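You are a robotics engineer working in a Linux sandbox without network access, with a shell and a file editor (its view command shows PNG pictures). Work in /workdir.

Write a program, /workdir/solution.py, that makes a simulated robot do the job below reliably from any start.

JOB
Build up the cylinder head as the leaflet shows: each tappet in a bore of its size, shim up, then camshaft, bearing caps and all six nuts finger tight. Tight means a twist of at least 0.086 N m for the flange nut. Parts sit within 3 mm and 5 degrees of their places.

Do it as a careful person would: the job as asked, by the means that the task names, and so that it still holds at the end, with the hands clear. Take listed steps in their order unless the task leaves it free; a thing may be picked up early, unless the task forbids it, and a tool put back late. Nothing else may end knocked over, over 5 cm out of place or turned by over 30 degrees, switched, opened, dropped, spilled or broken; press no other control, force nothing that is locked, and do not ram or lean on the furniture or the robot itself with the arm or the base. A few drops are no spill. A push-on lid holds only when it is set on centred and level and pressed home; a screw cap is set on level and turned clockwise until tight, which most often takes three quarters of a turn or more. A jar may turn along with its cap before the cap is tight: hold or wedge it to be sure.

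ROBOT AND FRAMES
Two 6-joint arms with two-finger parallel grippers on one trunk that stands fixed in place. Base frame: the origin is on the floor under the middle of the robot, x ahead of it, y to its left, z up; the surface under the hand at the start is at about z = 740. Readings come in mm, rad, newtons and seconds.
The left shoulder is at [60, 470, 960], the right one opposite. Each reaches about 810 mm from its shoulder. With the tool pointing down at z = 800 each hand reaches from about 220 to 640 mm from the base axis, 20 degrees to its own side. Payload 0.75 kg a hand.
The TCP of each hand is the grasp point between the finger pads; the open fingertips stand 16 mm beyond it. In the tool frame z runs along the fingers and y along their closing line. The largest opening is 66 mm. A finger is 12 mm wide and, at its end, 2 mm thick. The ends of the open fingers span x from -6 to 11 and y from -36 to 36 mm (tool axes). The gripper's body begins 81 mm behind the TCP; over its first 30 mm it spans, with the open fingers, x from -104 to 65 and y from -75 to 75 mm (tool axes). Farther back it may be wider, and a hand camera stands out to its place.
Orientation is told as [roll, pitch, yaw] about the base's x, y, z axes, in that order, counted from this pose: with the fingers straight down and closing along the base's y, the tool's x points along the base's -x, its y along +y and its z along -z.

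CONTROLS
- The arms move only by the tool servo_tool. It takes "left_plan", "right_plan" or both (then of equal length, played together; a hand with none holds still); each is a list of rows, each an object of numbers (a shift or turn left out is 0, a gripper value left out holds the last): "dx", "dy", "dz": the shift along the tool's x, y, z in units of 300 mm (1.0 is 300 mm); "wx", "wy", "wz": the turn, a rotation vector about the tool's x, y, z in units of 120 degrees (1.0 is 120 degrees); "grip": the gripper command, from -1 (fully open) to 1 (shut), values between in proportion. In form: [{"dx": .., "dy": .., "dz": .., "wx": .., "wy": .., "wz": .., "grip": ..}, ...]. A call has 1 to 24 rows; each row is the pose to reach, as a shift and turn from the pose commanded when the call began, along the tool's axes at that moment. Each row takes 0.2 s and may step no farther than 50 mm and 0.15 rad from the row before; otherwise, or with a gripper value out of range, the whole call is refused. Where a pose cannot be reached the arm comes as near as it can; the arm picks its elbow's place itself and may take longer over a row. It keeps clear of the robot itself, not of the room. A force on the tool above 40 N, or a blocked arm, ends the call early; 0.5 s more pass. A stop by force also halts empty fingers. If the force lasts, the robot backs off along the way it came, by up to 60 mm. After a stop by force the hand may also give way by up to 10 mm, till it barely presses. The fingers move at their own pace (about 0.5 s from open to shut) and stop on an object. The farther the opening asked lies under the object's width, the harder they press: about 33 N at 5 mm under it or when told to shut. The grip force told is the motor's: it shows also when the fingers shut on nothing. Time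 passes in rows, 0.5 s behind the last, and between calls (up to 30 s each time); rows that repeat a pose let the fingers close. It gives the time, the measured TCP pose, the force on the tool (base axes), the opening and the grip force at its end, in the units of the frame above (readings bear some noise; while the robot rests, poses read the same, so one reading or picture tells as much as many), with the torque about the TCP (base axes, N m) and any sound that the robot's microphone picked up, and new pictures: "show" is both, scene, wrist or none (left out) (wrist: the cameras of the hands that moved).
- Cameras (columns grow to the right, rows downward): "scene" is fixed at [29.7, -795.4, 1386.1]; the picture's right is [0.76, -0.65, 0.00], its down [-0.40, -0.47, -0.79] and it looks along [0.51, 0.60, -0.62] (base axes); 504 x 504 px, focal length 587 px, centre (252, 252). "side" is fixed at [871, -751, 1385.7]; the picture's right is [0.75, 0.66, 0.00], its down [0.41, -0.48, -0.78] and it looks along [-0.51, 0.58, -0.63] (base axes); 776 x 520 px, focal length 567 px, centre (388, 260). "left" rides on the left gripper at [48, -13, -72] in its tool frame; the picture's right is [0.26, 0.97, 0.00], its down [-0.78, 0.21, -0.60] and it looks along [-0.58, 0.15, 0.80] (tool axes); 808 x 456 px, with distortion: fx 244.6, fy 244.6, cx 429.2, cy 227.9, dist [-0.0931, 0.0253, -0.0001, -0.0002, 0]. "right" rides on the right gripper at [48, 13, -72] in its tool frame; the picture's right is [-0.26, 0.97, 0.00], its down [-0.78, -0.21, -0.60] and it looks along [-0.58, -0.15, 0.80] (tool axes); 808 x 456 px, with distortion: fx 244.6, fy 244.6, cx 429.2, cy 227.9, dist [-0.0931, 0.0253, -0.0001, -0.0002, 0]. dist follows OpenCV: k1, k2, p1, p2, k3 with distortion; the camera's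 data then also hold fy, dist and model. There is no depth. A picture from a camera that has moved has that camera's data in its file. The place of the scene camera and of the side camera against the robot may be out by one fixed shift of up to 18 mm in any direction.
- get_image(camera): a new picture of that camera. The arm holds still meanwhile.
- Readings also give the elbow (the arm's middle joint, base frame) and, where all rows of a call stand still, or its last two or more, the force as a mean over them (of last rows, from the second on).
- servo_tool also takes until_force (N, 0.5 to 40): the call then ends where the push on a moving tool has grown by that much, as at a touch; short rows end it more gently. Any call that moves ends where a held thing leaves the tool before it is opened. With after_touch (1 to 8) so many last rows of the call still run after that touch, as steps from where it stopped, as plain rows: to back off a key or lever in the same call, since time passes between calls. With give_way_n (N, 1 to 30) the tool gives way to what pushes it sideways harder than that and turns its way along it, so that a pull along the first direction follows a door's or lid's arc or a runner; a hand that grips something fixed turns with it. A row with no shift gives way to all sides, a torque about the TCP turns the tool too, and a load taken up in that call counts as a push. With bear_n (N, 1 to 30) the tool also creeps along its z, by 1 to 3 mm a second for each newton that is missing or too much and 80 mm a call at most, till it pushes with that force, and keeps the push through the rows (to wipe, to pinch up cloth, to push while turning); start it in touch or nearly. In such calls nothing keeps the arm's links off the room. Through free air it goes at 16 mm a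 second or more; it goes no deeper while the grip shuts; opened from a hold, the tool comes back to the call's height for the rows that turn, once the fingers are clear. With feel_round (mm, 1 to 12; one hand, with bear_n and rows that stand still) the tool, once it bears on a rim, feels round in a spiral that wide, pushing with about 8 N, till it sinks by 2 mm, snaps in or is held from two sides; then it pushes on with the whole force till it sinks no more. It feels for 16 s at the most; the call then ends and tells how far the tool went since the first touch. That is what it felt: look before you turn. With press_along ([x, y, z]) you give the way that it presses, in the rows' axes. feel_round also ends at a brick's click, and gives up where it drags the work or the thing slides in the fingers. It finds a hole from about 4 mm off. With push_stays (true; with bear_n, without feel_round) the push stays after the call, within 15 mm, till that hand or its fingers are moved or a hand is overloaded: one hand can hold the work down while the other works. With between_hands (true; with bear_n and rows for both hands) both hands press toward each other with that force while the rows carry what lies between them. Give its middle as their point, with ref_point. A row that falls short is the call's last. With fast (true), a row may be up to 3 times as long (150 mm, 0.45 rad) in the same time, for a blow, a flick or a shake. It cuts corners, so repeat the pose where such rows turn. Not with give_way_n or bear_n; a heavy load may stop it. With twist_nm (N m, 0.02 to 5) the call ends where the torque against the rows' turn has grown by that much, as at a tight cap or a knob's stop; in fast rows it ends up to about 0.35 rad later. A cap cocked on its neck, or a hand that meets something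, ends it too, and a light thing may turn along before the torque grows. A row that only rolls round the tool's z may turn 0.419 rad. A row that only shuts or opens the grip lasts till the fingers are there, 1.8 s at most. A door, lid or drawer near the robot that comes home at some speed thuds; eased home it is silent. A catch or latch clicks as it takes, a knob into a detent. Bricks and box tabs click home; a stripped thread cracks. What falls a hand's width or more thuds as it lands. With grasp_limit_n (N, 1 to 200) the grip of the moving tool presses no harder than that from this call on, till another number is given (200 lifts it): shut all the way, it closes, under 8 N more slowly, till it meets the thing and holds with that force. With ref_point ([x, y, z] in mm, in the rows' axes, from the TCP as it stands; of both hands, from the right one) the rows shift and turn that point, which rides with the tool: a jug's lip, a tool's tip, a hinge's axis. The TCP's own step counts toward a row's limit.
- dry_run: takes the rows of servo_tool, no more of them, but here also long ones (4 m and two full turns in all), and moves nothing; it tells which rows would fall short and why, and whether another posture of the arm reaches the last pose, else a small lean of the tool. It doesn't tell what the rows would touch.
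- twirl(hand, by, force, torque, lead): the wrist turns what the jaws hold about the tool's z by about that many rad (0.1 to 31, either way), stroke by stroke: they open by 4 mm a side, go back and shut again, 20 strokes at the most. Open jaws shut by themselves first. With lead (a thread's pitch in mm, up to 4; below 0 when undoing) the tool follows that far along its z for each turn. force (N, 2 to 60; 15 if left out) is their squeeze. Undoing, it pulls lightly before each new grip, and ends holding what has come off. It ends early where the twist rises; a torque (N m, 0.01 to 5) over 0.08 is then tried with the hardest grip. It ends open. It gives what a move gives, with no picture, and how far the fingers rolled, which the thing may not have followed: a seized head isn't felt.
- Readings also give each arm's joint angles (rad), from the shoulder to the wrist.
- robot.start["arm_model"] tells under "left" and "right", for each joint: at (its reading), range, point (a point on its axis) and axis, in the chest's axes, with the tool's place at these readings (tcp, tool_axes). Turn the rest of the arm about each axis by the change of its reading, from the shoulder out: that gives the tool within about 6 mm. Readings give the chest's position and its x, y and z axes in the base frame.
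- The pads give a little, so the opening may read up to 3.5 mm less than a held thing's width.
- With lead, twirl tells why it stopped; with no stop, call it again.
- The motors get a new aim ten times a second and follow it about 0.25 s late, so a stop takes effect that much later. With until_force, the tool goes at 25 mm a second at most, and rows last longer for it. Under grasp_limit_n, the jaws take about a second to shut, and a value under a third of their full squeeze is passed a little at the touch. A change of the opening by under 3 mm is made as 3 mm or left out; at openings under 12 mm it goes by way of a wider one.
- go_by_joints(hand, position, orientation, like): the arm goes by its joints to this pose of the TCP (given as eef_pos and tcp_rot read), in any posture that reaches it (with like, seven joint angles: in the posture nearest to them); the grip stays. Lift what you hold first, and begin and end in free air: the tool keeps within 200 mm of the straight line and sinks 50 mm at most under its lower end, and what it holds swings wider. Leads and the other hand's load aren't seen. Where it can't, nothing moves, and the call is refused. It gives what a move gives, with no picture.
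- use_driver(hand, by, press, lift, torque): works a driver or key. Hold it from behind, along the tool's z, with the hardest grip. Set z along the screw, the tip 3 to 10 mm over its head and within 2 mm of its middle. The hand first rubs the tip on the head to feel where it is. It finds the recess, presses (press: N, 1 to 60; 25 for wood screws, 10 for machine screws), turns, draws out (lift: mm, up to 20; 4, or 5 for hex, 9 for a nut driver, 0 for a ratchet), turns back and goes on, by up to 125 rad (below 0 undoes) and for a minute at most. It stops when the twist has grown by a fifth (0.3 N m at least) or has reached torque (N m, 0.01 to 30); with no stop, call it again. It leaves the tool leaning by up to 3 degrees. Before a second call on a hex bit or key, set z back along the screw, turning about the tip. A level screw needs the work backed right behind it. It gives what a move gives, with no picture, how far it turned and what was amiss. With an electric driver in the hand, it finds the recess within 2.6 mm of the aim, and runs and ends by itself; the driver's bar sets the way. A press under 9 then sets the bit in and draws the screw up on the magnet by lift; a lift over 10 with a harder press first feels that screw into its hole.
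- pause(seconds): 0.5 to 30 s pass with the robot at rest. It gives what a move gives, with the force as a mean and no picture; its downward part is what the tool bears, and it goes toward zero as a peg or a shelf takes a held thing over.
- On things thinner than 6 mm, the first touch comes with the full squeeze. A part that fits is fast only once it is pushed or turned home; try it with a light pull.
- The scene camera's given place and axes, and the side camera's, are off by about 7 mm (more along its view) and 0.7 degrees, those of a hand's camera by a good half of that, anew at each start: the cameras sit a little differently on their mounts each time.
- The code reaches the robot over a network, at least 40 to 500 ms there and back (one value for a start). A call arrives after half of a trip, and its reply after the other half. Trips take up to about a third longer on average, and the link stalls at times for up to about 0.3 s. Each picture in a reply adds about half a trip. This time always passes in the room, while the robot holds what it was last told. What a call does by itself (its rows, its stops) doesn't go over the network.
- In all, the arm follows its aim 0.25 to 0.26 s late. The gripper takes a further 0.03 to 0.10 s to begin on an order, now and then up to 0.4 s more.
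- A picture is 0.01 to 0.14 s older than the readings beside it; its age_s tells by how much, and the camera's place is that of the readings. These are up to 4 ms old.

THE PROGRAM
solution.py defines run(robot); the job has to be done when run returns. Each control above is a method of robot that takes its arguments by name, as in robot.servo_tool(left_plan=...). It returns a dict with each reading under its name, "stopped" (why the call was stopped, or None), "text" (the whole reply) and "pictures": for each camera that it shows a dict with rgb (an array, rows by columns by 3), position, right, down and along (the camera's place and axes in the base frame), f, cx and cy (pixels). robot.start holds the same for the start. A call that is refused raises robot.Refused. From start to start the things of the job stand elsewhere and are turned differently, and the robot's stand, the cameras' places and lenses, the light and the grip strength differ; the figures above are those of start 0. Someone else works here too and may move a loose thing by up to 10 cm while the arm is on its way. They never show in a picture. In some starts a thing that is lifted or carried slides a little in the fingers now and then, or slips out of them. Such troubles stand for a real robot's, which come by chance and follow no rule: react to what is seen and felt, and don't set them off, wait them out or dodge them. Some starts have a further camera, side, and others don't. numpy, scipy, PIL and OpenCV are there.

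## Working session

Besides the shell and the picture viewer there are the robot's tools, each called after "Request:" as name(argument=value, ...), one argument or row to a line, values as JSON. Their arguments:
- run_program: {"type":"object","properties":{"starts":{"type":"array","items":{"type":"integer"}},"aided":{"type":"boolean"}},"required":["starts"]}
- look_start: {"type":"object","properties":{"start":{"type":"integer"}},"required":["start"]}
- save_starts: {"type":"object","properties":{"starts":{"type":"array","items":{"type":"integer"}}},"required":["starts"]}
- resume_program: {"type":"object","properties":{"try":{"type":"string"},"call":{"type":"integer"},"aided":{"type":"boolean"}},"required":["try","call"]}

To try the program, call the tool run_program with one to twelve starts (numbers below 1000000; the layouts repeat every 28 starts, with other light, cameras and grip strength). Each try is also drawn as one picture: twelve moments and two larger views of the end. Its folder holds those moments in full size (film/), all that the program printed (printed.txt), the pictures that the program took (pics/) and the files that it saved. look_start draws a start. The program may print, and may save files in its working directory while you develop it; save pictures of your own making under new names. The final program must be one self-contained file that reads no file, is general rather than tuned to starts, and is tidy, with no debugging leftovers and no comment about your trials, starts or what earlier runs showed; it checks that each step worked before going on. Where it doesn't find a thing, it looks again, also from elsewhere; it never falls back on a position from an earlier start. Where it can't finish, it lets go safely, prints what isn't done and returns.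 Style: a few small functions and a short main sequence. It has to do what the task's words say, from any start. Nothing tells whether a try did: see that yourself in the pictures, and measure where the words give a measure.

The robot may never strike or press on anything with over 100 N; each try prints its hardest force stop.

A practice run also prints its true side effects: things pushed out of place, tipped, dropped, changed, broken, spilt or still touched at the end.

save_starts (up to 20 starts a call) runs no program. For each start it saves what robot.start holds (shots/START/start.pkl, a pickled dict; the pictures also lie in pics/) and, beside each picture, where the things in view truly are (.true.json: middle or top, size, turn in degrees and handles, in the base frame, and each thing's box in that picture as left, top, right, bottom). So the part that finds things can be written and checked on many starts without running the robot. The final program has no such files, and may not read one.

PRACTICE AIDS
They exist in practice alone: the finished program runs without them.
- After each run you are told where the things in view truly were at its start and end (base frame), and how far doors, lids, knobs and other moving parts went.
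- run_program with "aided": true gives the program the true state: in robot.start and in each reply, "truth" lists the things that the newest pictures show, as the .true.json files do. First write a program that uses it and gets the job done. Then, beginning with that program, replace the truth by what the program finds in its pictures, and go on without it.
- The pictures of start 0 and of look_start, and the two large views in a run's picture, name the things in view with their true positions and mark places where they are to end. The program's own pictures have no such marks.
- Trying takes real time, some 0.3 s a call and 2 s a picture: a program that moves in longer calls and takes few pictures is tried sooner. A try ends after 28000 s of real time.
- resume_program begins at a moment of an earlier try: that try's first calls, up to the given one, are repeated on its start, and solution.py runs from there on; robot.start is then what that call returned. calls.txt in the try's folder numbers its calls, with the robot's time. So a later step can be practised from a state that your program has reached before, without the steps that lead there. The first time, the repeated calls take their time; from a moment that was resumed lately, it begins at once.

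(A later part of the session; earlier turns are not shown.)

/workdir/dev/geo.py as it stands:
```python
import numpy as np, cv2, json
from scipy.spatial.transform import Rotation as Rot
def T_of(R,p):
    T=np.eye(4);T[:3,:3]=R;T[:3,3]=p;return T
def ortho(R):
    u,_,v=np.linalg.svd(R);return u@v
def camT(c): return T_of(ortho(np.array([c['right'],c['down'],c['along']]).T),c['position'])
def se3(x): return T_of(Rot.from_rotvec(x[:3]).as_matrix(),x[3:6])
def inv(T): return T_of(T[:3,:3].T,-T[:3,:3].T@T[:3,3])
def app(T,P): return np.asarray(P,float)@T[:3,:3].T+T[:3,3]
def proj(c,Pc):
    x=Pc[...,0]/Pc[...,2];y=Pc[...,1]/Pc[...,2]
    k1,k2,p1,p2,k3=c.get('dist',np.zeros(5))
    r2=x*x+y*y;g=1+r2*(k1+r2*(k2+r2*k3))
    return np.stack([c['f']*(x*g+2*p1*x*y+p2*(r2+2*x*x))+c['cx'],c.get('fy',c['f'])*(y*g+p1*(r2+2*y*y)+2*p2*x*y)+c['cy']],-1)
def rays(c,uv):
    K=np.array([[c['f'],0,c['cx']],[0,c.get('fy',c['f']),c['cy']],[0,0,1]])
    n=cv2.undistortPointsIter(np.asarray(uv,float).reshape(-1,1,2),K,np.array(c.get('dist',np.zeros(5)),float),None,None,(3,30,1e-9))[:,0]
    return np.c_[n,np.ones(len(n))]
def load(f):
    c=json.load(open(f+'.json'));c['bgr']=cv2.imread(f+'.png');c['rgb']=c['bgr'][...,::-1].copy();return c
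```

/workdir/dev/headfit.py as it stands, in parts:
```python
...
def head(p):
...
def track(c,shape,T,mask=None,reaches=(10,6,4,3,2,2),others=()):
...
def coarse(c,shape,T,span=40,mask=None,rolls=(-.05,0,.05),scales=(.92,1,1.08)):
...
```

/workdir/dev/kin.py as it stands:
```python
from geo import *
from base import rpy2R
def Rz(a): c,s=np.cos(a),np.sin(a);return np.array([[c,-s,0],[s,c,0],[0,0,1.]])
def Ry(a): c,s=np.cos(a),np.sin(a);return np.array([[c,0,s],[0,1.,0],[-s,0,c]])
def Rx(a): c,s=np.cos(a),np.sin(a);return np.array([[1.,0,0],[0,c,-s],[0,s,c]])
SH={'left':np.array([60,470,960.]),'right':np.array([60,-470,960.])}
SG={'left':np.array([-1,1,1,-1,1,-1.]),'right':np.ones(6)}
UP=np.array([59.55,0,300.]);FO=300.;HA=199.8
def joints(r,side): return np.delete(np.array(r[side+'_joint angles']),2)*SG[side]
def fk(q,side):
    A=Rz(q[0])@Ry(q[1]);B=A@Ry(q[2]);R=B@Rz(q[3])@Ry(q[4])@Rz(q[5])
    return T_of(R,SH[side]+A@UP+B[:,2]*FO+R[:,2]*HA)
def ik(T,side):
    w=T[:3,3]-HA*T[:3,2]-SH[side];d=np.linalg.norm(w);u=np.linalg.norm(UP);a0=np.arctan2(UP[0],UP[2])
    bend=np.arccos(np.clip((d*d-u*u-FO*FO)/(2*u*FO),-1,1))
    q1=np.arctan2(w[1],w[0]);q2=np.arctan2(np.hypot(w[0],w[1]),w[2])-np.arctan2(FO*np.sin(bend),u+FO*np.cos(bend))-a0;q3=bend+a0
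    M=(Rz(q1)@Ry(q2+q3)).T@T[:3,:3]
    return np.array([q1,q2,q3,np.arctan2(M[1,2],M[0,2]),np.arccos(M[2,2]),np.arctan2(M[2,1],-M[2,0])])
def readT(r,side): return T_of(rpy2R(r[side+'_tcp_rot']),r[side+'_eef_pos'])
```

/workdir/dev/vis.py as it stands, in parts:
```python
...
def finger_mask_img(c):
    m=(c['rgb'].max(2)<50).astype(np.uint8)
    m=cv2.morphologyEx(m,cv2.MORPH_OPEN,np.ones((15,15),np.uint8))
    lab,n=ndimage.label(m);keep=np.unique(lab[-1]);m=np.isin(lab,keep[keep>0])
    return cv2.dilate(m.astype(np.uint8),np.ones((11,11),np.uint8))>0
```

Request:
run_program(
  starts=[2,4,17,13,7,19],
  aided=true,
)

```text
start 2: the program ran to its end; ended at 182 s after 150 calls; force stops 0; side effects: none; picture: runs/008_start2/film.png
truly, at the start (base frame, mm): large tappet middle [382.0, 295.0, 757.0], turned -102.0 degrees; small tappet middle [368.0, 226.0, 757.0], turned -102.0 degrees; large tappet middle [307.0, 239.0, 757.0], turned -102.0 degrees; small tappet middle [443.0, 282.0, 757.0], turned -102.0 degrees; large tappet middle [321.0, 308.0, 757.0], turned -102.0 degrees; small tappet middle [428.0, 214.0, 757.0], turned -102.0 degrees; camshaft middle [293.0, -45.0, 780.0], turned -93.0 degrees; bearing cap middle [532.0, -298.0, 754.0], turned -94.0 degrees; bearing cap middle [528.0, -356.0, 754.0], turned -94.0 degrees; bearing cap middle [524.0, -414.0, 754.0], turned -94.0 degrees; flange nut middle [453.0, -293.0, 750.0], turned -94.0 degrees; flange nut middle [407.0, -290.0, 750.0], turned -94.0 degrees; flange nut middle [449.0, -351.0, 750.0], turned -94.0 degrees; flange nut middle [403.0, -347.0, 750.0], turned -94.0 degrees; flange nut middle [445.0, -408.0, 750.0], turned -94.0 degrees; flange nut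 middle [399.0, -405.0, 750.0], turned -94.0 degrees
truly, at the end (base frame, mm): large tappet middle [382.0, 295.0, 757.0], turned -102.0 degrees; small tappet middle [368.0, 226.0, 757.0], turned -102.0 degrees; large tappet middle [307.0, 239.0, 757.0], turned -102.0 degrees; small tappet middle [443.0, 282.0, 757.0], turned -102.0 degrees; large tappet middle [321.0, 308.0, 757.0], turned -102.0 degrees; small tappet middle [428.0, 214.0, 757.0], turned -102.0 degrees; camshaft middle [293.0, -45.0, 780.0], turned -93.0 degrees; bearing cap middle [532.0, -298.0, 754.0], turned -94.0 degrees; bearing cap middle [528.0, -356.0, 754.0], turned -94.0 degrees; bearing cap middle [524.0, -414.0, 754.0], turned -94.0 degrees; flange nut middle [453.0, -293.0, 750.0], turned -94.0 degrees; flange nut middle [407.0, -290.0, 750.0], turned -94.0 degrees; flange nut middle [449.0, -351.0, 750.0], turned -94.0 degrees; flange nut middle [403.0, -347.0, 750.0], turned -94.0 degrees; flange nut middle [445.0, -408.0, 750.0], turned -94.0 degrees; flange nut middle [399.0, -405.0, 750.0], turned -94.0 degrees
F [4.7, 7.7, -0.1] None
via 149.0 e_q [  1.5 -47.4  -3.1  -4.    1.5   2.1] e_p [-0.5 -0.6 26.7] F [5.9, 8.2, -0.9] None
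via 149.8 e_q [  4.7 -46.    0.8  -8.    5.7  10.9] e_p [-2.6 -2.  23.9] F [5.0, 7.7, 1.9] None
via 150.8 e_q [ 7.4  1.5 -0.1  0.2 -7.2  0.4] e_p [-2.4  3.7 -0.5] F [1.6, 2.1, 2.6] None
view 152.1 e_q [  1.1 -40.2 -16.1  -8.6   1.2   8.9] e_p [ 2.6  1.8 26.8] F [0.1, 0.2, -4.0] None
via 153.1 e_q [ -2.5 -39.2 -19.3  -5.8   2.1   5.4] e_p [ 2.5 -0.7 27.4] F [0.2, 0.3, -3.7] None
view 154.3 e_q [ 3.2  1.7 -2.6  3.6 -5.3 -5.6] e_p [-0.9  2.9  0.1] F [1.1, 0.8, 2.9] None
via 155.3 e_q [  2.6 -46.6  -1.7  -4.1  -5.4   4. ] e_p [-0.9 -0.1 25.4] F [4.3, 4.7, -0.9] None
via 156.3 e_q [ -6.  -38.7  -3.1   1.8  -2.4  -2. ] e_p [ 0.7 -3.  20.1] F [5.5, 6.4, 2.3] None
via 157.3 e_q [ 2.3 -1.4  4.2  4.5 -6.8  1.6] e_p [-1.4  1.5 -0.6] F [0.8, 0.8, 2.6] None
view 158.6 e_q [  2.3 -38.9 -14.8 -10.2   1.7   5. ] e_p [ 1.8  1.  24.6] F [-0.3, 0.3, -4.0] None
via 159.8 e_q [ -1.3 -42.6  -5.7  -5.3  -6.4  -1.2] e_p [ 0.3 -1.7 23.6] F [0.7, 1.0, -2.7] None
view 161.0 e_q [ 5.4  0.1  2.7 -3.2 -8.4  9.9] e_p [-0.9  2.4 -0.4] F [0.3, 0.4, 2.7] None
via 161.8 e_q [  2.9 -45.2   2.8  -4.7  -7.8   7.1] e_p [-2.  -1.  21.7] F [2.5, 2.7, -1.9] None
via 163.4 e_q [ -0.1  -3.1 -10.8  -7.8 -11.8  -1.7] e_p [1.7 3.9 7.8] F [-3.6, -5.1, -0.2] None
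via 164.7 e_q [-1.2 -2.4  0.9  1.9  4.8 -3.3] e_p [ 0.2 -1.4  0.6] F [-0.4, 0.1, 1.6] None
view 165.9 e_q [ -3.7 -50.5 -10.    0.3 -10.8  -3.6] e_p [ 3.1  3.4 33.8] F [0.0, 0.9, -3.2] None
via 167.0 e_q [  2.3 -46.2 -15.6  -4.2  -7.    0.2] e_p [-0.5  3.  35.1] F [-0.1, 0.4, -3.4] None
view 168.2 e_q [-0.4 -4.7 -5.   4.5  8.  -7.1] e_p [ 0.5 -0.5  3.8] F [0.6, -0.9, 2.1] None
via 169.1 e_q [ -0.7 -47.3  -4.5   0.6   3.8  -3.9] e_p [ 0.2 -1.1 29. ] F [3.6, 5.2, -2.8] None
via 172.9 e_q [ -2.1  -3.  -17.2   1.    4.4   5.4] e_p [1.9 0.8 7.6] F [-7.3, -9.2, -3.9] None
via 173.7 e_q [  3.   -9.4  -7.9  -8.6 -11.7   9. ] e_p [1.2 2.6 9.9] F [-6.7, -9.6, -2.3] None
view 174.9 e_q [-3.5 -9.2 -1.7  0.7  2.3 -1.4] e_p [ 1.2 -1.5  5.8] F [-2.3, -4.5, -0.9] None
via 176.1 e_q [ 1.7 -5.1  1.6 -3.7  9.7  2.9] e_p [-1.4 -1.5  2.3] F [1.1, 1.4, 0.8] None
view 177.4 e_q [  1.2 -55.3   1.4  -1.2 -10.6   0.9] e_p [ 0.3  1.5 31.7] F [4.1, 5.3, -0.5] None
via 178.3 e_q [  1.2 -51.1  -0.5  -1.3  -4.5  -0.7] e_p [-1.1 -0.7 29.7] F [5.6, 6.6, 0.5] None
park 182.3 e_q [ -8.5 -26.5  -0.9   6.9   9.8  -8.8] e_p [-6.   0.5  8.2] F [5.6, -2.4, 2.4] None

start 4: the program ran to its end; ended at 177 s after 150 calls; force stops 0; side effects: none; picture: runs/008_start4/film.png
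truly, at the start (base frame, mm): large tappet middle [489.0, 311.0, 757.0], turned -124.0 degrees; small tappet middle [450.0, 253.0, 757.0], turned -124.0 degrees; large tappet middle [398.0, 288.0, 757.0], turned -124.0 degrees; small tappet middle [540.0, 277.0, 757.0], turned -124.0 degrees; large tappet middle [438.0, 346.0, 757.0], turned -124.0 degrees; small tappet middle [501.0, 219.0, 757.0], turned -124.0 degrees; camshaft middle [455.0, -244.0, 763.0], turned 175.0 degrees; bearing cap middle [528.0, -318.0, 754.0], turned -97.0 degrees; bearing cap middle [521.0, -375.0, 754.0], turned -97.0 degrees; bearing cap middle [513.0, -433.0, 754.0], turned -97.0 degrees; flange nut middle [450.0, -307.0, 750.0], turned -97.0 degrees; flange nut middle [404.0, -301.0, 750.0], turned -97.0 degrees; flange nut middle [442.0, -365.0, 750.0], turned -97.0 degrees; flange nut middle [397.0, -359.0, 750.0], turned -97.0 degrees; flange nut middle [435.0, -422.0, 750.0], turned -97.0 degrees; flange nut middle [389.0, -417.0, 750.0], turned -97.0 degrees
truly, at the end (base frame, mm): large tappet middle [489.0, 311.0, 757.0], turned -124.0 degrees; small tappet middle [450.0, 253.0, 757.0], turned -124.0 degrees; large tappet middle [398.0, 288.0, 757.0], turned -124.0 degrees; small tappet middle [540.0, 277.0, 757.0], turned -124.0 degrees; large tappet middle [438.0, 346.0, 757.0], turned -124.0 degrees; small tappet middle [501.0, 219.0, 757.0], turned -124.0 degrees; camshaft middle [455.0, -244.0, 763.0], turned 175.0 degrees; bearing cap middle [528.0, -318.0, 754.0], turned -97.0 degrees; bearing cap middle [521.0, -375.0, 754.0], turned -97.0 degrees; bearing cap middle [513.0, -433.0, 754.0], turned -97.0 degrees; flange nut middle [450.0, -307.0, 750.0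], turned -97.0 degrees; flange nut middle [404.0, -301.0, 750.0], turned -97.0 degrees; flange nut middle [442.0, -365.0, 750.0], turned -97.0 degrees; flange nut middle [397.0, -359.0, 750.0], turned -97.0 degrees; flange nut middle [435.0, -422.0, 750.0], turned -97.0 degrees; flange nut middle [389.0, -417.0, 750.0], turned -97.0 degrees
6 -40.8 -10.1  -2.2  -2.    4.5] e_p [ 0.2 -0.7 25. ] F [1.4, 1.8, -1.0] None
via 146.9 e_q [  3.2  -4.  -20.   -6.5  -3.4   3. ] e_p [ 0.9  4.9 11.6] F [-4.0, -6.6, -0.4] None
via 147.9 e_q [  1.9  -6.9   4.2 -11.4  -8.8  -1.4] e_p [-0.5  1.4  4. ] F [1.0, 1.2, 2.7] None
view 149.1 e_q [ -1.9 -47.  -18.9   4.    6.8  -5.3] e_p [ 3.   2.5 35.6] F [-0.9, -1.0, -4.0] None
via 150.2 e_q [ -1.4 -49.1 -10.6  -2.9  -1.7   7.1] e_p [ 1.3  0.1 35. ] F [-0.5, -1.5, -3.1] None
view 151.4 e_q [  1.9  -8.7   6.4  -9.4 -11.8   2.4] e_p [-0.8  1.3  4.4] F [0.8, 2.3, 2.8] None
via 152.3 e_q [  1.4 -47.4   1.6  -7.5  -2.    5.4] e_p [-0.8 -0.9 29.1] F [3.8, 8.9, 0.1] None
via 153.5 e_q [ -2.9 -45.5   3.3   5.7  -3.2   2.9] e_p [-0.1 -1.8 25.2] F [5.6, 9.1, -0.2] None
via 154.7 e_q [ 2.  -9.   8.7  1.3  3.9 -2.8] e_p [-2.3 -1.7  1.5] F [0.4, 1.1, 2.4] None
view 155.9 e_q [ -3.8 -49.8  -6.6   2.6 -10.9  -4.4] e_p [ 3.2  2.7 32.4] F [-0.4, -0.5, -3.2] None
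via 157.0 e_q [ -2.2 -46.9 -10.1  -9.1 -10.   10. ] e_p [ 2.3  0.4 34. ] F [0.8, -0.2, -3.6] None
view 158.2 e_q [  4.1 -10.3   7.7  -6.9   0.    6.1] e_p [-2.2 -0.5  3.2] F [1.8, 0.7, 3.4] None
via 159.0 e_q [  3.1 -48.4   1.8  -5.3  -4.2   1.7] e_p [-1.5  0.2 28.1] F [1.9, 3.3, -2.4] None
via 160.1 e_q [  2.2 -43.5  10.  -17.2  -1.9  12.8] e_p [-1.7 -3.6 19.7] F [3.1, 6.1, -0.1] None
via 161.1 e_q [  2.9 -30.3 -15.6  -6.5  -6.3  -5.8] e_p [-0.2  2.7 23.7] F [-0.2, -1.5, -2.1] None
view 162.3 e_q [-1.5 -6.5  3.6 -0.6  3.   5.1] e_p [ 0.  -2.   1.7] F [0.6, 0.2, 1.9] None
via 163.7 e_q [-0.9 -5.4  1.5  5.4  5.6 -5.3] e_p [-0.6 -1.4  1.4] F [0.5, 0.7, 2.2] None
view 164.9 e_q [  3.6 -40.3 -11.2 -11.2  -8.4   5.7] e_p [ 0.9  4.1 26.4] F [-0.5, 0.8, -2.7] None
via 166.0 e_q [  2.  -39.   -9.3 -14.1  -3.4  11.6] e_p [ 0.7  0.8 25. ] F [0.3, -0.1, -4.0] None
via 167.8 e_q [  1.4   0.7 -28.9   2.8  12.4   0.4] e_p [0.5 2.8 9.1] F [-4.6, -9.5, -3.0] None
via 168.8 e_q [ -1.6  -4.7 -14.2  -6.2   5.6  -0.5] e_p [ 2.6 -0.   7.7] F [-5.5, -7.4, -0.6] None
view 169.8 e_q [  1.7 -52.5   5.    1.5  -6.1   4.3] e_p [-1.   0.9 28.8] F [5.4, 6.1, -1.3] None
via 170.7 e_q [  2.6 -49.3   5.    4.   -5.6   6.4] e_p [-2.3  0.8 26.9] F [5.7, 10.7, 2.0] None
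view 171.7 e_q [ -3.  -10.5  -9.   -1.3   0.3  -5.2] e_p [2.4 0.1 9.2] F [-6.2, -9.5, -2.4] None
via 172.6 e_q [  0.  -47.7  -5.5  -4.1  -3.   -2.5] e_p [ 0.5 -0.6 29.8] F [4.2, 5.9, -0.1] None
park 176.8 e_q [ -9.  -24.1   0.8   4.    8.6  -9.1] e_p [-5.9 -0.3  6.9] F [6.0, -0.8, 1.9] None

start 17: the program ran to its end; ended at 222 s after 150 calls; force stops 0; side effects: none; picture: runs/008_start17/film.png
truly, at the start (base frame, mm): large tappet middle [489.0, 373.0, 757.0], turned -105.0 degrees; small tappet middle [470.0, 305.0, 757.0], turned -105.0 degrees; large tappet middle [410.0, 322.0, 757.0], turned -105.0 degrees; small tappet middle [548.0, 356.0, 757.0], turned -105.0 degrees; large tappet middle [429.0, 389.0, 757.0], turned -105.0 degrees; small tappet middle [530.0, 289.0, 757.0], turned -105.0 degrees; camshaft middle [338.0, 2.0, 780.0], turned -101.0 degrees; bearing cap middle [478.0, -288.0, 754.0], turned -93.0 degrees; bearing cap middle [475.0, -346.0, 754.0], turned -93.0 degrees; bearing cap middle [472.0, -404.0, 754.0], turned -93.0 degrees; flange nut middle [399.0, -284.0, 750.0], turned -93.0 degrees; flange nut middle [353.0, -281.0, 750.0], turned -93.0 degrees; flange nut middle [396.0, -342.0, 750.0], turned -93.0 degrees; flange nut middle [350.0, -339.0, 750.0], turned -93.0 degrees; flange nut middle [393.0, -400.0, 750.0], turned -93.0 degrees; flange nut middle [347.0, -397.0, 750.0], turned -93.0 degrees
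truly, at the end (base frame, mm): large tappet middle [489.0, 373.0, 757.0], turned -105.0 degrees; small tappet middle [470.0, 305.0, 757.0], turned -105.0 degrees; large tappet middle [410.0, 322.0, 757.0], turned -105.0 degrees; small tappet middle [548.0, 356.0, 757.0], turned -105.0 degrees; large tappet middle [429.0, 389.0, 757.0], turned -105.0 degrees; small tappet middle [530.0, 289.0, 757.0], turned -105.0 degrees; camshaft middle [338.0, 2.0, 780.0], turned -101.0 degrees; bearing cap middle [478.0, -288.0, 754.0], turned -93.0 degrees; bearing cap middle [475.0, -346.0, 754.0], turned -93.0 degrees; bearing cap middle [472.0, -404.0, 754.0], turned -93.0 degrees; flange nut middle [399.0, -284.0, 750.0], turned -93.0 degrees; flange nut middle [353.0, -281.0, 750.0], turned -93.0 degrees; flange nut middle [396.0, -342.0, 750.0], turned -93.0 degrees; flange nut middle [350.0, -339.0, 750.0], turned -93.0 degrees; flange nut middle [393.0, -400.0, 750.0], turned -93.0 degrees; flange nut middle [347.0, -397.0, 750.0], turned -93.0 degrees
2.4, 3.0] None
via 186.2 e_q [  1.2 -43.7 -15.3   1.1   3.    0.1] e_p [-0.2  1.1 30.9] F [8.7, 8.4, 3.0] None
via 187.5 e_q [ -6.  -50.7  22.9  -4.5 -21.1   7.6] e_p [-0.3 -5.7 20.3] F [6.5, 7.1, 2.6] None
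via 188.7 e_q [-2.8 -2.6  7.2  2.6 -0.4 -1.8] e_p [-0.6 -1.9 -1.2] F [2.2, 1.8, 1.8] None
view 190.2 e_q [  4.6 -46.2  -9.9  -3.4  -8.3   1. ] e_p [ 0.   3.  29.1] F [-0.5, 0.1, -2.6] None
via 191.6 e_q [  1.9 -43.5 -11.   -4.2 -10.    1.2] e_p [-0.5  0.3 29.4] F [0.3, -0.9, -3.0] None
view 193.1 e_q [-7.  -5.4  5.7  3.3 -2.8 -3.8] e_p [ 1.4 -3.   0.9] F [-0.7, 0.2, 1.1] None
via 194.3 e_q [ -4.7 -46.8   5.9   1.7  -4.    0.6] e_p [-1.1 -4.4 23.1] F [4.0, 6.7, 1.0] None
via 195.6 e_q [ 5.8  0.2 -5.6 -9.5  1.3 10.1] e_p [-0.3  2.1  2.5] F [1.0, 2.0, 2.2] None
via 196.7 e_q [  0.4   0.1 -24.7  -4.   -7.7   0.9] e_p [ 3.8  4.7 10.5] F [-5.4, -6.5, -0.7] None
view 198.2 e_q [-1.8 -3.2 -1.7 -0.8 -0.5  0.8] e_p [ 1.  -0.4  2.5] F [0.6, 0.1, 1.1] None
via 199.6 e_q [-2.  -1.8 -2.7 -1.3  5.2 -2.2] e_p [ 0.8 -1.2  1.7] F [0.8, 2.3, 1.4] None
view 201.1 e_q [  6.5 -37.3 -28.4  -3.    8.1   4.5] e_p [ 1.6  6.3 30.6] F [1.8, 1.4, -2.2] None
via 202.3 e_q [  5.2 -44.2 -18.1  -2.    3.4   5.6] e_p [-0.3  3.4 31.1] F [-0.8, -1.7, -3.4] None
via 203.6 e_q [  4.6   0.  -27.9   4.3  10.2   3.9] e_p [-1.1  4.1  9.1] F [-6.6, -8.7, -3.9] None
via 204.8 e_q [ -3.5   5.7 -16.5   1.3   5.6  -1.8] e_p [2.7 0.4 2. ] F [1.0, 2.0, 2.8] None
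view 206.3 e_q [  1.7 -45.  -16.7  -5.    1.1   5.2] e_p [ 1.4  1.8 31.8] F [-1.3, -1.8, -4.4] None
via 207.7 e_q [  1.8 -46.  -19.3  -3.9   1.4   6.4] e_p [-0.2  0.1 33.1] F [-0.3, -0.1, -4.7] None
view 209.2 e_q [  0.2   0.7 -11.8   0.7   0.6  -0.4] e_p [1.  1.7 3.6] F [0.9, 1.2, 3.0] None
via 210.4 e_q [  1.8 -38.4 -25.5  -2.7  12.3   0.5] e_p [-0.4  0.2 30.5] F [5.5, 8.9, 2.2] None
via 211.9 e_q [ -2.  -46.6   6.9  -7.4 -10.7   0.7] e_p [ 0.6 -1.6 24.6] F [6.1, 7.5, 0.5] None
via 213.1 e_q [  4.3  -5.9  -9.5 -10.4  -2.4   2.9] e_p [1.1 3.4 7.8] F [-5.3, -6.9, -1.2] None
view 214.4 e_q [ -3.7 -47.7   9.8  -2.8 -12.1  10.9] e_p [ 1.3 -1.1 23.9] F [6.2, 8.4, 0.1] None
via 215.7 e_q [ -5.9 -50.3  12.7   3.  -15.2   3.9] e_p [ 1. -2. 24.] F [6.0, 7.8, 0.6] None
view 216.9 e_q [ 2.1 -9.4 -5.3 -8.2 -0.8 -3.9] e_p [1.  1.5 7.8] F [-5.2, -5.9, -0.8] None
via 218.2 e_q [  0.3 -47.5  -4.5  -9.8  -6.   10.1] e_p [ 1.4  0.5 29.3] F [-0.2, -0.5, -3.3] None
park 222.2 e_q [ -6.2 -34.1   9.7   4.9   0.8  -4.5] e_p [-6.9  1.1  7.4] F [5.3, -0.9, 2.7] None

start 13: the program ran to its end; ended at 174 s after 150 calls; force stops 0; side effects: none; picture: runs/008_start13/film.png
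truly, at the start (base frame, mm): large tappet middle [540.0, 319.0, 757.0], turned -125.0 degrees; small tappet middle [500.0, 261.0, 757.0], turned -125.0 degrees; large tappet middle [449.0, 297.0, 757.0], turned -125.0 degrees; small tappet middle [591.0, 283.0, 757.0], turned -125.0 degrees; large tappet middle [489.0, 354.0, 757.0], turned -125.0 degrees; small tappet middle [551.0, 226.0, 757.0], turned -125.0 degrees; camshaft middle [380.0, -94.0, 780.0], turned -100.0 degrees; bearing cap middle [551.0, -375.0, 754.0], turned -113.0 degrees; bearing cap middle [528.0, -429.0, 754.0], turned -113.0 degrees; bearing cap middle [505.0, -482.0, 754.0], turned -113.0 degrees; flange nut middle [478.0, -344.0, 750.0], turned -113.0 degrees; flange nut middle [436.0, -326.0, 750.0], turned -113.0 degrees; flange nut middle [455.0, -398.0, 750.0], turned -113.0 degrees; flange nut middle [413.0, -379.0, 750.0], turned -113.0 degrees; flange nut middle [432.0, -451.0, 750.0], turned -113.0 degrees; flange nut middle [390.0, -433.0, 750.0], turned -113.0 degrees
truly, at the end (base frame, mm): large tappet middle [540.0, 319.0, 757.0], turned -125.0 degrees; small tappet middle [500.0, 261.0, 757.0], turned -125.0 degrees; large tappet middle [449.0, 297.0, 757.0], turned -125.0 degrees; small tappet middle [591.0, 283.0, 757.0], turned -125.0 degrees; large tappet middle [489.0, 354.0, 757.0], turned -125.0 degrees; small tappet middle [551.0, 226.0, 757.0], turned -125.0 degrees; camshaft middle [380.0, -94.0, 780.0], turned -100.0 degrees; bearing cap middle [551.0, -375.0, 754.0], turned -113.0 degrees; bearing cap middle [528.0, -429.0, 754.0], turned -113.0 degrees; bearing cap middle [505.0, -482.0, 754.0], turned -113.0 degrees; flange nut middle [478.0,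 -344.0, 750.0], turned -113.0 degrees; flange nut middle [436.0, -326.0, 750.0], turned -113.0 degrees; flange nut middle [455.0, -398.0, 750.0], turned -113.0 degrees; flange nut middle [413.0, -379.0, 750.0], turned -113.0 degrees; flange nut middle [432.0, -451.0, 750.0], turned -113.0 degrees; flange nut middle [390.0, -433.0, 750.0], turned -113.0 degrees
 [9.5, 6.3, 0.0] None
via 143.9 e_q [ -2.  -49.3   1.    1.6 -10.   -2.9] e_p [-1.  -1.6 27.7] F [2.7, 1.1, -2.1] None
via 144.9 e_q [  1.6 -44.    1.1  -4.4  -9.2   3.9] e_p [-0.3  0.5 25.5] F [7.7, 6.5, 0.5] None
via 145.9 e_q [ 5.1 -4.6 -0.4  0.2  1.6  6.2] e_p [-1.8  2.2  2.6] F [1.2, 0.4, 1.8] None
view 147.0 e_q [  1.8 -47.3 -23.   -4.4  13.3   1.6] e_p [ 3.   2.6 34.5] F [0.4, -0.7, -4.9] None
via 148.1 e_q [  0.9 -41.4 -21.5 -15.1   3.6   6.5] e_p [ 3.2  0.2 32.3] F [0.8, 0.9, -3.2] None
view 149.2 e_q [-1.4  0.3 -6.7  3.9 -6.1 -2.5] e_p [2.  1.7 2.8] F [0.8, 0.3, 3.0] None
via 150.1 e_q [ -1.  -47.7 -12.4  -0.7  -1.3  -2.7] e_p [ 1.7  0.7 32. ] F [1.8, 0.8, -2.8] None
via 151.0 e_q [  3.6   3.1 -28.1  -1.7   7.4  10.4] e_p [2.  4.3 8.7] F [-7.1, -6.9, -2.8] None
via 151.8 e_q [ -4.    4.3 -24.1  -7.6  -9.5  -7.8] e_p [6.6 1.3 8.6] F [-7.2, -6.7, -1.8] None
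view 153.0 e_q [ 0.4 -0.3  2.3 -2.8 -4.   3.1] e_p [ 0.3  0.1 -0.3] F [0.5, -0.3, 0.9] None
via 154.0 e_q [ 4.9  0.7 -0.6  1.8  3.2  4.4] e_p [-2.5  1.9 -0.4] F [0.8, 0.4, 2.5] None
view 155.2 e_q [ -0.2 -39.9 -27.4  -4.6  -2.5   1.7] e_p [ 5.8  4.3 34.7] F [-1.5, 0.9, -3.8] None
via 156.0 e_q [ -0.5 -45.7 -15.   -4.6  -7.1   2.4] e_p [ 2.9  1.5 34.1] F [0.2, 0.5, -3.6] None
via 158.2 e_q [ 2.7 -7.9 -9.  -1.2 -4.8  2.1] e_p [0.3 2.3 8.7] F [-4.7, -5.0, -1.6] None
via 159.0 e_q [ -4.9  -9.8  -3.3   9.1 -17.1 -10.6] e_p [2.9 0.8 9.1] F [-10.0, -8.0, -3.7] None
view 160.2 e_q [  1.2 -11.2  12.3  -3.   -4.7   2.4] e_p [-1.1 -0.8  2.7] F [0.5, 0.1, 2.3] None
via 161.2 e_q [ 0.2 -8.  13.8 -0.8 -2.4 -1.2] e_p [-1.4 -1.5  0.1] F [1.3, 1.3, 2.2] None
view 162.4 e_q [ -5.4 -59.    4.7   6.6 -15.1  -9.8] e_p [ 2.6 -0.2 35.5] F [-1.5, -0.5, -5.6] None
via 163.2 e_q [ -3.1 -51.7   5.6   0.9  -7.9  -2.7] e_p [-0.  -2.4 30.3] F [10.2, 10.7, 3.6] None
via 164.4 e_q [  0.3 -44.8  -0.8  -7.1  -5.8   5.1] e_p [-0.7 -1.8 27.3] F [7.7, 7.2, 1.7] None
via 165.7 e_q [ 4.8 -0.3  1.  -0.9  0.6 -3.8] e_p [-2.   1.6 -0.2] F [1.1, 1.9, 1.3] None
view 166.8 e_q [  0.6 -49.  -11.3  -9.7  -8.1   6.2] e_p [ 2.3  1.3 34.2] F [0.5, 0.4, -4.1] None
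via 167.8 e_q [ -2.1 -45.7 -17.1  -3.   -5.6   4.3] e_p [ 0.8 -1.2 35.2] F [0.1, 0.7, -3.0] None
view 169.0 e_q [  3.3   4.2 -11.4   3.5   8.9  -3.9] e_p [-0.8  2.2  1.1] F [0.2, 0.5, 1.7] None
via 169.8 e_q [  2.6 -46.6  -9.7  -0.7   0.1  -3. ] e_p [-1.7  0.1 31. ] F [6.1, 5.7, 0.0] None
park 173.6 e_q [ -9.5 -30.1   5.    2.5   1.5 -11.4] e_p [-6.2 -0.7  7.7] F [6.0, -1.9, 3.8] None

start 7: the program ran to its end; ended at 206 s after 150 calls; force stops 0; side effects: none; picture: runs/008_start7/film.png
truly, at the start (base frame, mm): large tappet middle [388.0, 378.0, 757.0], turned -80.0 degrees; small tappet middle [401.0, 309.0, 757.0], turned -80.0 degrees; large tappet middle [340.0, 298.0, 757.0], turned -80.0 degrees; small tappet middle [449.0, 389.0, 757.0], turned -80.0 degrees; large tappet middle [327.0, 367.0, 757.0], turned -80.0 degrees; small tappet middle [462.0, 320.0, 757.0], turned -80.0 degrees; camshaft middle [365.0, 62.0, 780.0], turned -89.0 degrees; bearing cap middle [527.0, -175.0, 754.0], turned -72.0 degrees; bearing cap middle [546.0, -230.0, 754.0], turned -72.0 degrees; bearing cap middle [564.0, -285.0, 754.0], turned -72.0 degrees; flange nut middle [452.0, -200.0, 750.0], turned -72.0 degrees; flange nut middle [409.0, -215.0, 750.0], turned -72.0 degrees; flange nut middle [471.0, -255.0, 750.0], turned -72.0 degrees; flange nut middle [427.0, -270.0, 750.0], turned -72.0 degrees; flange nut middle [489.0, -310.0, 750.0], turned -72.0 degrees; flange nut middle [445.0, -325.0, 750.0], turned -72.0 degrees
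truly, at the end (base frame, mm): large tappet middle [388.0, 378.0, 757.0], turned -80.0 degrees; small tappet middle [401.0, 309.0, 757.0], turned -80.0 degrees; large tappet middle [340.0, 298.0, 757.0], turned -80.0 degrees; small tappet middle [449.0, 389.0, 757.0], turned -80.0 degrees; large tappet middle [327.0, 367.0, 757.0], turned -80.0 degrees; small tappet middle [462.0, 320.0, 757.0], turned -80.0 degrees; camshaft middle [365.0, 62.0, 780.0], turned -89.0 degrees; bearing cap middle [527.0, -175.0, 754.0], turned -72.0 degrees; bearing cap middle [546.0, -230.0, 754.0], turned -72.0 degrees; bearing cap middle [564.0, -285.0, 754.0], turned -72.0 degrees; flange nut middle [452.0, -200.0, 750.0], turned -72.0 degrees; flange nut middle [409.0, -215.0, 750.0], turned -72.0 degrees; flange nut middle [471.0, -255.0, 750.0], turned -72.0 degrees; flange nut middle [427.0, -270.0, 750.0], turned -72.0 degrees; flange nut middle [489.0, -310.0, 750.0], turned -72.0 degrees; flange nut middle [445.0, -325.0, 750.0], turned -72.0 degrees
 171.2 e_q [ -1.1 -44.   -9.6   5.3  -3.  -10.9] e_p [ 1.1  1.3 31.2] F [3.0, 3.3, -0.8] None
via 172.4 e_q [  1.6   0.3 -29.7   4.3   9.5   4.3] e_p [ 1.   3.7 11. ] F [-6.6, -8.6, -1.7] None
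via 173.4 e_q [ -2.2   1.3 -34.3  -7.9  -0.1   1.7] e_p [ 5.1  2.4 14.4] F [-6.1, -8.0, -1.8] None
view 174.8 e_q [ 3.1 -6.8  2.2  3.2 -0.9 -1.8] e_p [-2.1  1.3  3.4] F [0.8, 1.3, 2.6] None
via 176.2 e_q [  2.2  -2.7 -12.2   8.6  12.  -10. ] e_p [-1.4  2.   5. ] F [0.7, 1.7, 2.3] None
view 177.6 e_q [ -4.1 -44.3 -29.1   0.4   1.   -2. ] e_p [ 5.8  3.5 40.3] F [-0.8, 0.4, -3.2] None
via 178.8 e_q [ -2.8 -43.8 -27.   -0.5   1.9  -1.9] e_p [ 3.5  1.6 39.4] F [-0.1, 0.2, -2.6] None
via 180.3 e_q [ -1.6 -43.8 -22.1  -4.1  10.6   2.6] e_p [ 1.7 -1.  34.3] F [-1.3, -0.9, -4.2] None
via 181.3 e_q [ -4.  -33.  -29.2  -1.2  -0.5 -11.4] e_p [ 3.6  0.  32. ] F [-0.9, -0.6, -3.1] None
view 182.7 e_q [ 1.5 -3.3 -8.1  1.2  2.1  1.2] e_p [-0.1  1.6  4.8] F [1.0, 1.9, 1.3] None
via 184.2 e_q [ 1.9 -1.8 -8.8  3.3 10.3 -1.8] e_p [-1.2  1.   3.5] F [0.9, 0.4, 2.5] None
view 185.6 e_q [ -2.1 -49.9 -17.8  -5.6  -1.8  -2.1] e_p [ 4.2  1.7 37.1] F [0.1, 1.0, -2.1] None
via 186.7 e_q [ -2.  -46.3 -14.1  -4.    1.7  -3.2] e_p [ 1.8 -0.9 33.4] F [2.3, 4.1, -0.8] None
via 187.9 e_q [  3.3 -49.1   5.3 -11.2 -11.7   8.9] e_p [-0.6  0.6 29.5] F [6.8, 10.2, 1.6] None
via 189.0 e_q [ -1.9 -33.   -0.9  -1.8  -7.4   9.4] e_p [ 1.6  0.3 21.1] F [5.9, 6.5, 1.1] None
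view 190.2 e_q [  2.3  -4.6 -17.   -4.6   1.6  -5.9] e_p [1.7 3.2 9.5] F [-6.4, -8.5, -2.6] None
via 191.3 e_q [  4.1  -3.7 -19.   -8.6   3.8  -0.8] e_p [1.4 3.6 9.8] F [-5.1, -8.4, -1.8] None
view 192.5 e_q [ -3.3 -45.6  -4.9   1.2  -2.6   5.1] e_p [ 2.5  0.4 29.7] F [6.4, 8.9, -0.4] None
via 193.7 e_q [ -3.7 -45.7  -6.1   1.6  -1.9  -5.6] e_p [ 1.6 -1.1 30.2] F [5.8, 6.9, 0.8] None
via 194.9 e_q [  1.8 -42.8  -2.4  -6.3  -3.5   3.5] e_p [-1.2 -0.7 26.7] F [5.2, 7.7, 0.6] None
via 195.9 e_q [ -5.6 -27.2 -22.7  -5.6  -9.1   4.3] e_p [ 4.2  0.1 27.4] F [-2.0, -1.4, -1.9] None
view 197.3 e_q [ 3.2 -1.6 -4.7  2.   4.  -3.6] e_p [-1.2  1.5  2.4] F [1.0, 0.6, 1.2] None
via 198.7 e_q [ 0.9 -3.1 -3.9  0.4  7.3 -6.7] e_p [-0.2 -0.1  2.7] F [-0.3, 0.4, 1.8] None
view 200.0 e_q [ -3.6 -44.7 -14.8  -1.   -7.2  -2.3] e_p [ 3.3  1.7 32.8] F [0.0, 0.3, -3.7] None
via 201.1 e_q [ -2.3 -42.1 -11.1  -4.1  -5.    1.3] e_p [ 1.5 -0.5 29.9] F [0.0, 1.4, -1.6] None
park 205.6 e_q [ -6.3 -26.3   5.    4.    1.7  -4.5] e_p [-5.3  0.4  6.5] F [5.9, -1.1, 2.7] None

start 19: the program ran to its end; ended at 180 s after 150 calls; force stops 0; side effects: none; picture: runs/008_start19/film.png
truly, at the start (base frame, mm): large tappet middle [399.0, 314.0, 757.0], turned -96.0 degrees; small tappet middle [392.0, 245.0, 757.0], turned -96.0 degrees; large tappet middle [330.0, 251.0, 757.0], turned -96.0 degrees; small tappet middle [460.0, 308.0, 757.0], turned -96.0 degrees; large tappet middle [337.0, 321.0, 757.0], turned -96.0 degrees; small tappet middle [453.0, 239.0, 757.0], turned -96.0 degrees; camshaft middle [285.0, -55.0, 780.0], turned -89.0 degrees; bearing cap middle [568.0, -344.0, 754.0], turned -82.0 degrees; bearing cap middle [576.0, -402.0, 754.0], turned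 -82.0 degrees; bearing cap middle [584.0, -459.0, 754.0], turned -82.0 degrees; flange nut middle [490.0, -355.0, 750.0], turned -82.0 degrees; flange nut middle [444.0, -361.0, 750.0], turned -82.0 degrees; flange nut middle [498.0, -412.0, 750.0], turned -82.0 degrees; flange nut middle [452.0, -419.0, 750.0], turned -82.0 degrees; flange nut middle [506.0, -470.0, 750.0], turned -82.0 degrees; flange nut middle [460.0, -476.0, 750.0], turned -82.0 degrees
truly, at the end (base frame, mm): large tappet middle [399.0, 314.0, 757.0], turned -96.0 degrees; small tappet middle [392.0, 245.0, 757.0], turned -96.0 degrees; large tappet middle [330.0, 251.0, 757.0], turned -96.0 degrees; small tappet middle [460.0, 308.0, 757.0], turned -96.0 degrees; large tappet middle [337.0, 321.0, 757.0], turned -96.0 degrees; small tappet middle [453.0, 239.0, 757.0], turned -96.0 degrees; camshaft middle [285.0, -55.0, 780.0], turned -89.0 degrees; bearing cap middle [568.0, -344.0, 754.0], turned -82.0 degrees; bearing cap middle [576.0, -402.0, 754.0], turned -82.0 degrees; bearing cap middle [584.0, -459.0, 754.0], turned -82.0 degrees; flange nut middle [490.0, -355.0, 750.0], turned -82.0 degrees; flange nut middle [444.0, -361.0, 750.0], turned -82.0 degrees; flange nut middle [498.0, -412.0, 750.0], turned -82.0 degrees; flange nut middle [452.0, -419.0, 750.0], turned -82.0 degrees; flange nut middle [506.0, -470.0, 750.0], turned -82.0 degrees; flange nut middle [460.0, -476.0, 750.0], turned -82.0 degrees
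e_q [  3.6 -45.6 -15.7   0.8  -1.    0.5] e_p [-1.   2.  32.7] F [-0.5, -0.7, -4.6] None
via 149.7 e_q [-1.9 -6.5 -8.  -6.7  0.4  0.2] e_p [ 2.5 -0.9  5.8] F [-7.9, -6.6, -3.3] None
via 150.8 e_q [ 7.6 -6.2  6.2 -7.2 -2.9 10. ] e_p [-2.1  1.3  1.4] F [-0.6, -1.0, 1.9] None
view 151.8 e_q [  1.2 -52.1 -11.1   2.6   2.4   0.3] e_p [ 1.1  2.4 29.7] F [-0.6, -0.8, -4.1] None
via 152.7 e_q [ -2.6 -46.2 -20.9   7.4   4.7  -3.1] e_p [ 1.3  1.2 29.9] F [-1.1, -0.9, -4.3] None
view 153.7 e_q [ 5.1 -3.5  3.1 -3.1 -6.2  7.6] e_p [-0.9  1.8  0.8] F [1.7, 0.7, 2.7] None
via 154.7 e_q [  5.9 -51.3   7.6  -4.8 -10.1   6.4] e_p [-2.   1.  23.8] F [9.9, 8.2, 1.3] None
via 157.0 e_q [  3.2 -45.1   2.8  -3.3  -5.7  -0. ] e_p [-2.6  0.2 24.3] F [5.1, 7.1, -0.3] None
via 157.8 e_q [  0.8 -31.    0.5   3.9   6.3 -11.1] e_p [-0.7 -1.1 15.4] F [3.9, 5.8, -0.1] None
view 159.0 e_q [ -1.5  -2.7 -16.6 -14.8  -4.3  15.1] e_p [4.1 3.3 9.3] F [-4.5, -5.5, 0.1] None
via 160.1 e_q [ -2.5  -6.7 -16.1  11.8  -2.3 -12.9] e_p [ 3.2  2.8 10.5] F [-4.9, -5.4, 0.1] None
view 161.1 e_q [  4.6 -43.8  -5.4   7.7  11.9 -11.7] e_p [-1.4  0.9 24.7] F [6.0, 6.1, -2.3] None
via 162.0 e_q [  3.3 -43.5  -5.1  -4.4   6.2   3.7] e_p [-1.3 -0.1 25.4] F [3.8, 6.2, -1.3] None
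via 163.2 e_q [ -0.6 -39.7   1.5  -4.5   6.6  -4.1] e_p [-0.1 -2.5 18.7] F [5.2, 4.6, -0.9] None
via 164.0 e_q [ -2.6 -26.7 -25.6  -5.5  11.1  -0.7] e_p [ 5.2  1.2 23.3] F [-0.3, -1.3, -3.1] None
view 165.2 e_q [ -2.   -2.8  -0.5   8.8  -6.9 -17.4] e_p [0.  0.8 1.4] F [0.5, 0.9, 3.2] None
via 166.3 e_q [  1.4   2.1   6.  -14.4 -11.5  10.7] e_p [-1.2  1.  -1.9] F [0.2, 1.3, 2.8] None
view 167.6 e_q [  4.3 -42.6 -11.7 -20.9   8.4  19.9] e_p [ 2.6  3.  26. ] F [0.9, 0.4, -5.1] None
via 168.4 e_q [  3.9 -43.  -10.2  -7.3   4.2   9.7] e_p [ 0.5  2.1 25.2] F [0.3, -0.2, -4.0] None
via 170.9 e_q [  3.5  -5.3 -16.2   1.8   2.2   5.8] e_p [-0.6  3.2  8.7] F [-4.3, -9.2, -2.5] None
via 171.7 e_q [ 1.9 -4.7  4.6  1.  -4.  -8.3] e_p [-1.4  0.3  1. ] F [0.4, 1.3, 3.2] None
view 172.7 e_q [ -1.3  -2.9 -13.8  -7.2   5.2   4.9] e_p [2.6 0.7 7.1] F [-4.1, -8.9, -2.3] None
via 173.6 e_q [ -1.2   3.4 -19.8 -11.1   6.9   8.6] e_p [3.7 1.3 6.2] F [-4.5, -9.2, -2.1] None
view 174.6 e_q [  2.  -46.1   3.5  -1.9  -6.5  -1.4] e_p [-1.4  0.  24.5] F [5.8, 10.0, 0.5] None
via 175.5 e_q [  2.9 -45.2   2.4  -6.4  -5.6   4.2] e_p [-1.7 -1.2 24.8] F [5.0, 10.1, 1.5] None
park 179.9 e_q [-11.  -24.9  -3.4   8.    6.7  -9.4] e_p [-5.  -0.4  8.7] F [6.4, -0.1, 3.2] None
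```

```bash
cd /workdir && cat > dev/cal1.py <<'E'
from headfit import *
from kin import *
import sys
hp=pickle.load(open('tmp/headpar.pkl','rb'));sh=head(hp)
out={}
for s in (2,4,17,13,7,19):
    H,log=pickle.load(open(f'runs/008_start{s}/log.pkl','rb'));obs=[]
    for i,l in enumerate(log):
        if l['tag']!='view': continue
        side=l['side'];r=l['r'];c=dict(r['pictures'][side]);c['rgb']=cv2.imdecode(c['rgb'],1);c['cx']-=.5;c['cy']-=.5
        m=finger_mask_img(c)
        T=coarse(c,sh,inv(camT(c))@H,span=60,mask=m);T,q,n=track(c,sh,T,m)
        obs.append(dict(side=side,T=T,q=q,n=n,read=readT(r,side),cam=camT(c),cmd=l['cmd'],prev=readT(log[i-1]['r'],side),j=joints(r,side)))
    print(s,np.round([o['q'] for o in obs],2).tolist())
    out[s]=(H,obs)
pickle.dump(out,open('tmp/cal1.pkl','wb'))
E
time python3 dev/cal1.py
```

```text
2 [0.89, 0.92, 0.86, 0.84, 0.87, 0.87, 0.82, 0.89, 0.93, 0.9, 0.91, 0.91, 0.92, 0.92, 0.94, 0.91, 0.92, 0.92, 0.92, 0.93, 0.95, 0.92, 0.9, 0.89, 0.92, 0.89, 0.95, 0.96, 0.81, 0.8, 0.82, 0.85, 0.91, 0.93, 0.92, 0.93, 0.85, 0.86, 0.93, 0.89, 0.89, 0.92, 0.91, 0.9, 0.78, 0.73, 0.9, 0.88]
4 [0.93, 0.94, 0.95, 0.93, 0.94, 0.92, 0.93, 0.94, 0.95, 0.92, 0.91, 0.93, 0.94, 0.94, 0.89, 0.89, 0.92, 0.95, 0.94, 0.92, 0.91, 0.94, 0.93, 0.93, 0.9, 0.87, 0.89, 0.91, 0.94, 0.94, 0.95, 0.93, 0.92, 0.93, 0.95, 0.9, 0.92, 0.93, 0.93, 0.92, 0.91, 0.95, 0.92, 0.92, 0.92, 0.92, 0.93, 0.92]
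17 [0.88, 0.88, 0.87, 0.85, 0.84, 0.85, 0.81, 0.8, 0.91, 0.92, 0.9, 0.9, 0.9, 0.86, 0.93, 0.92, 0.9, 0.93, 0.9, 0.9, 0.94, 0.92, 0.85, 0.85, 0.96, 0.96, 0.94, 0.96, 0.92, 0.87, 0.85, 0.87, 0.88, 0.89, 0.97, 0.97, 0.88, 0.88, 0.91, 0.93, 0.94, 0.95, 0.9, 0.91, 0.94, 0.95, 0.89, 0.89]
13 [0.7, 0.74, 0.58, 0.64, 0.57, 0.55, 0.63, 0.7, 0.7, 0.55, 0.58, 0.56, 0.63, 0.61, 0.7, 0.59, 0.67, 0.54, 0.68, 0.66, 0.61, 0.68, 0.82, 0.81, 0.98, 0.98, 0.95, 0.93, 0.98, 0.97, 0.95, 0.92, 0.96, 0.97, 0.92, 0.92, 0.96, 0.95, 0.97, 0.96, 0.96, 0.96, 0.98, 0.97, 0.93, 0.94, 0.96, 0.94]
7 [0.94, 0.94, 0.94, 0.95, 0.94, 0.94, 0.93, 0.93, 0.93, 0.95, 0.95, 0.9, 0.97, 0.94, 0.91, 0.92, 0.9, 0.89, 0.91, 0.94, 0.91, 0.91, 0.89, 0.89, 0.97, 0.97, 0.92, 0.93, 0.88, 0.91, 0.9, 0.91, 0.91, 0.94, 0.94, 0.94, 0.96, 0.92, 0.89, 0.89, 0.93, 0.89, 0.91, 0.9, 0.93, 0.89, 0.93, 0.92]
19 [0.97, 0.98, 0.96, 0.97, 0.95, 0.95, 0.96, 0.95, 0.96, 0.94, 0.95, 0.96, 0.95, 0.96, 0.92, 0.93, 0.91, 0.95, 0.9, 0.88, 0.94, 0.97, 0.93, 0.92, 0.97, 0.97, 0.96, 0.96, 0.94, 0.94, 0.95, 0.96, 0.96, 0.96, 0.96, 0.96, 0.93, 0.95, 0.89, 0.9, 0.91, 0.93, 0.93, 0.91, 0.98, 0.95, 0.95, 0.96]
real	0m37.773s
user	0m37.204s
sys	0m0.355s
```

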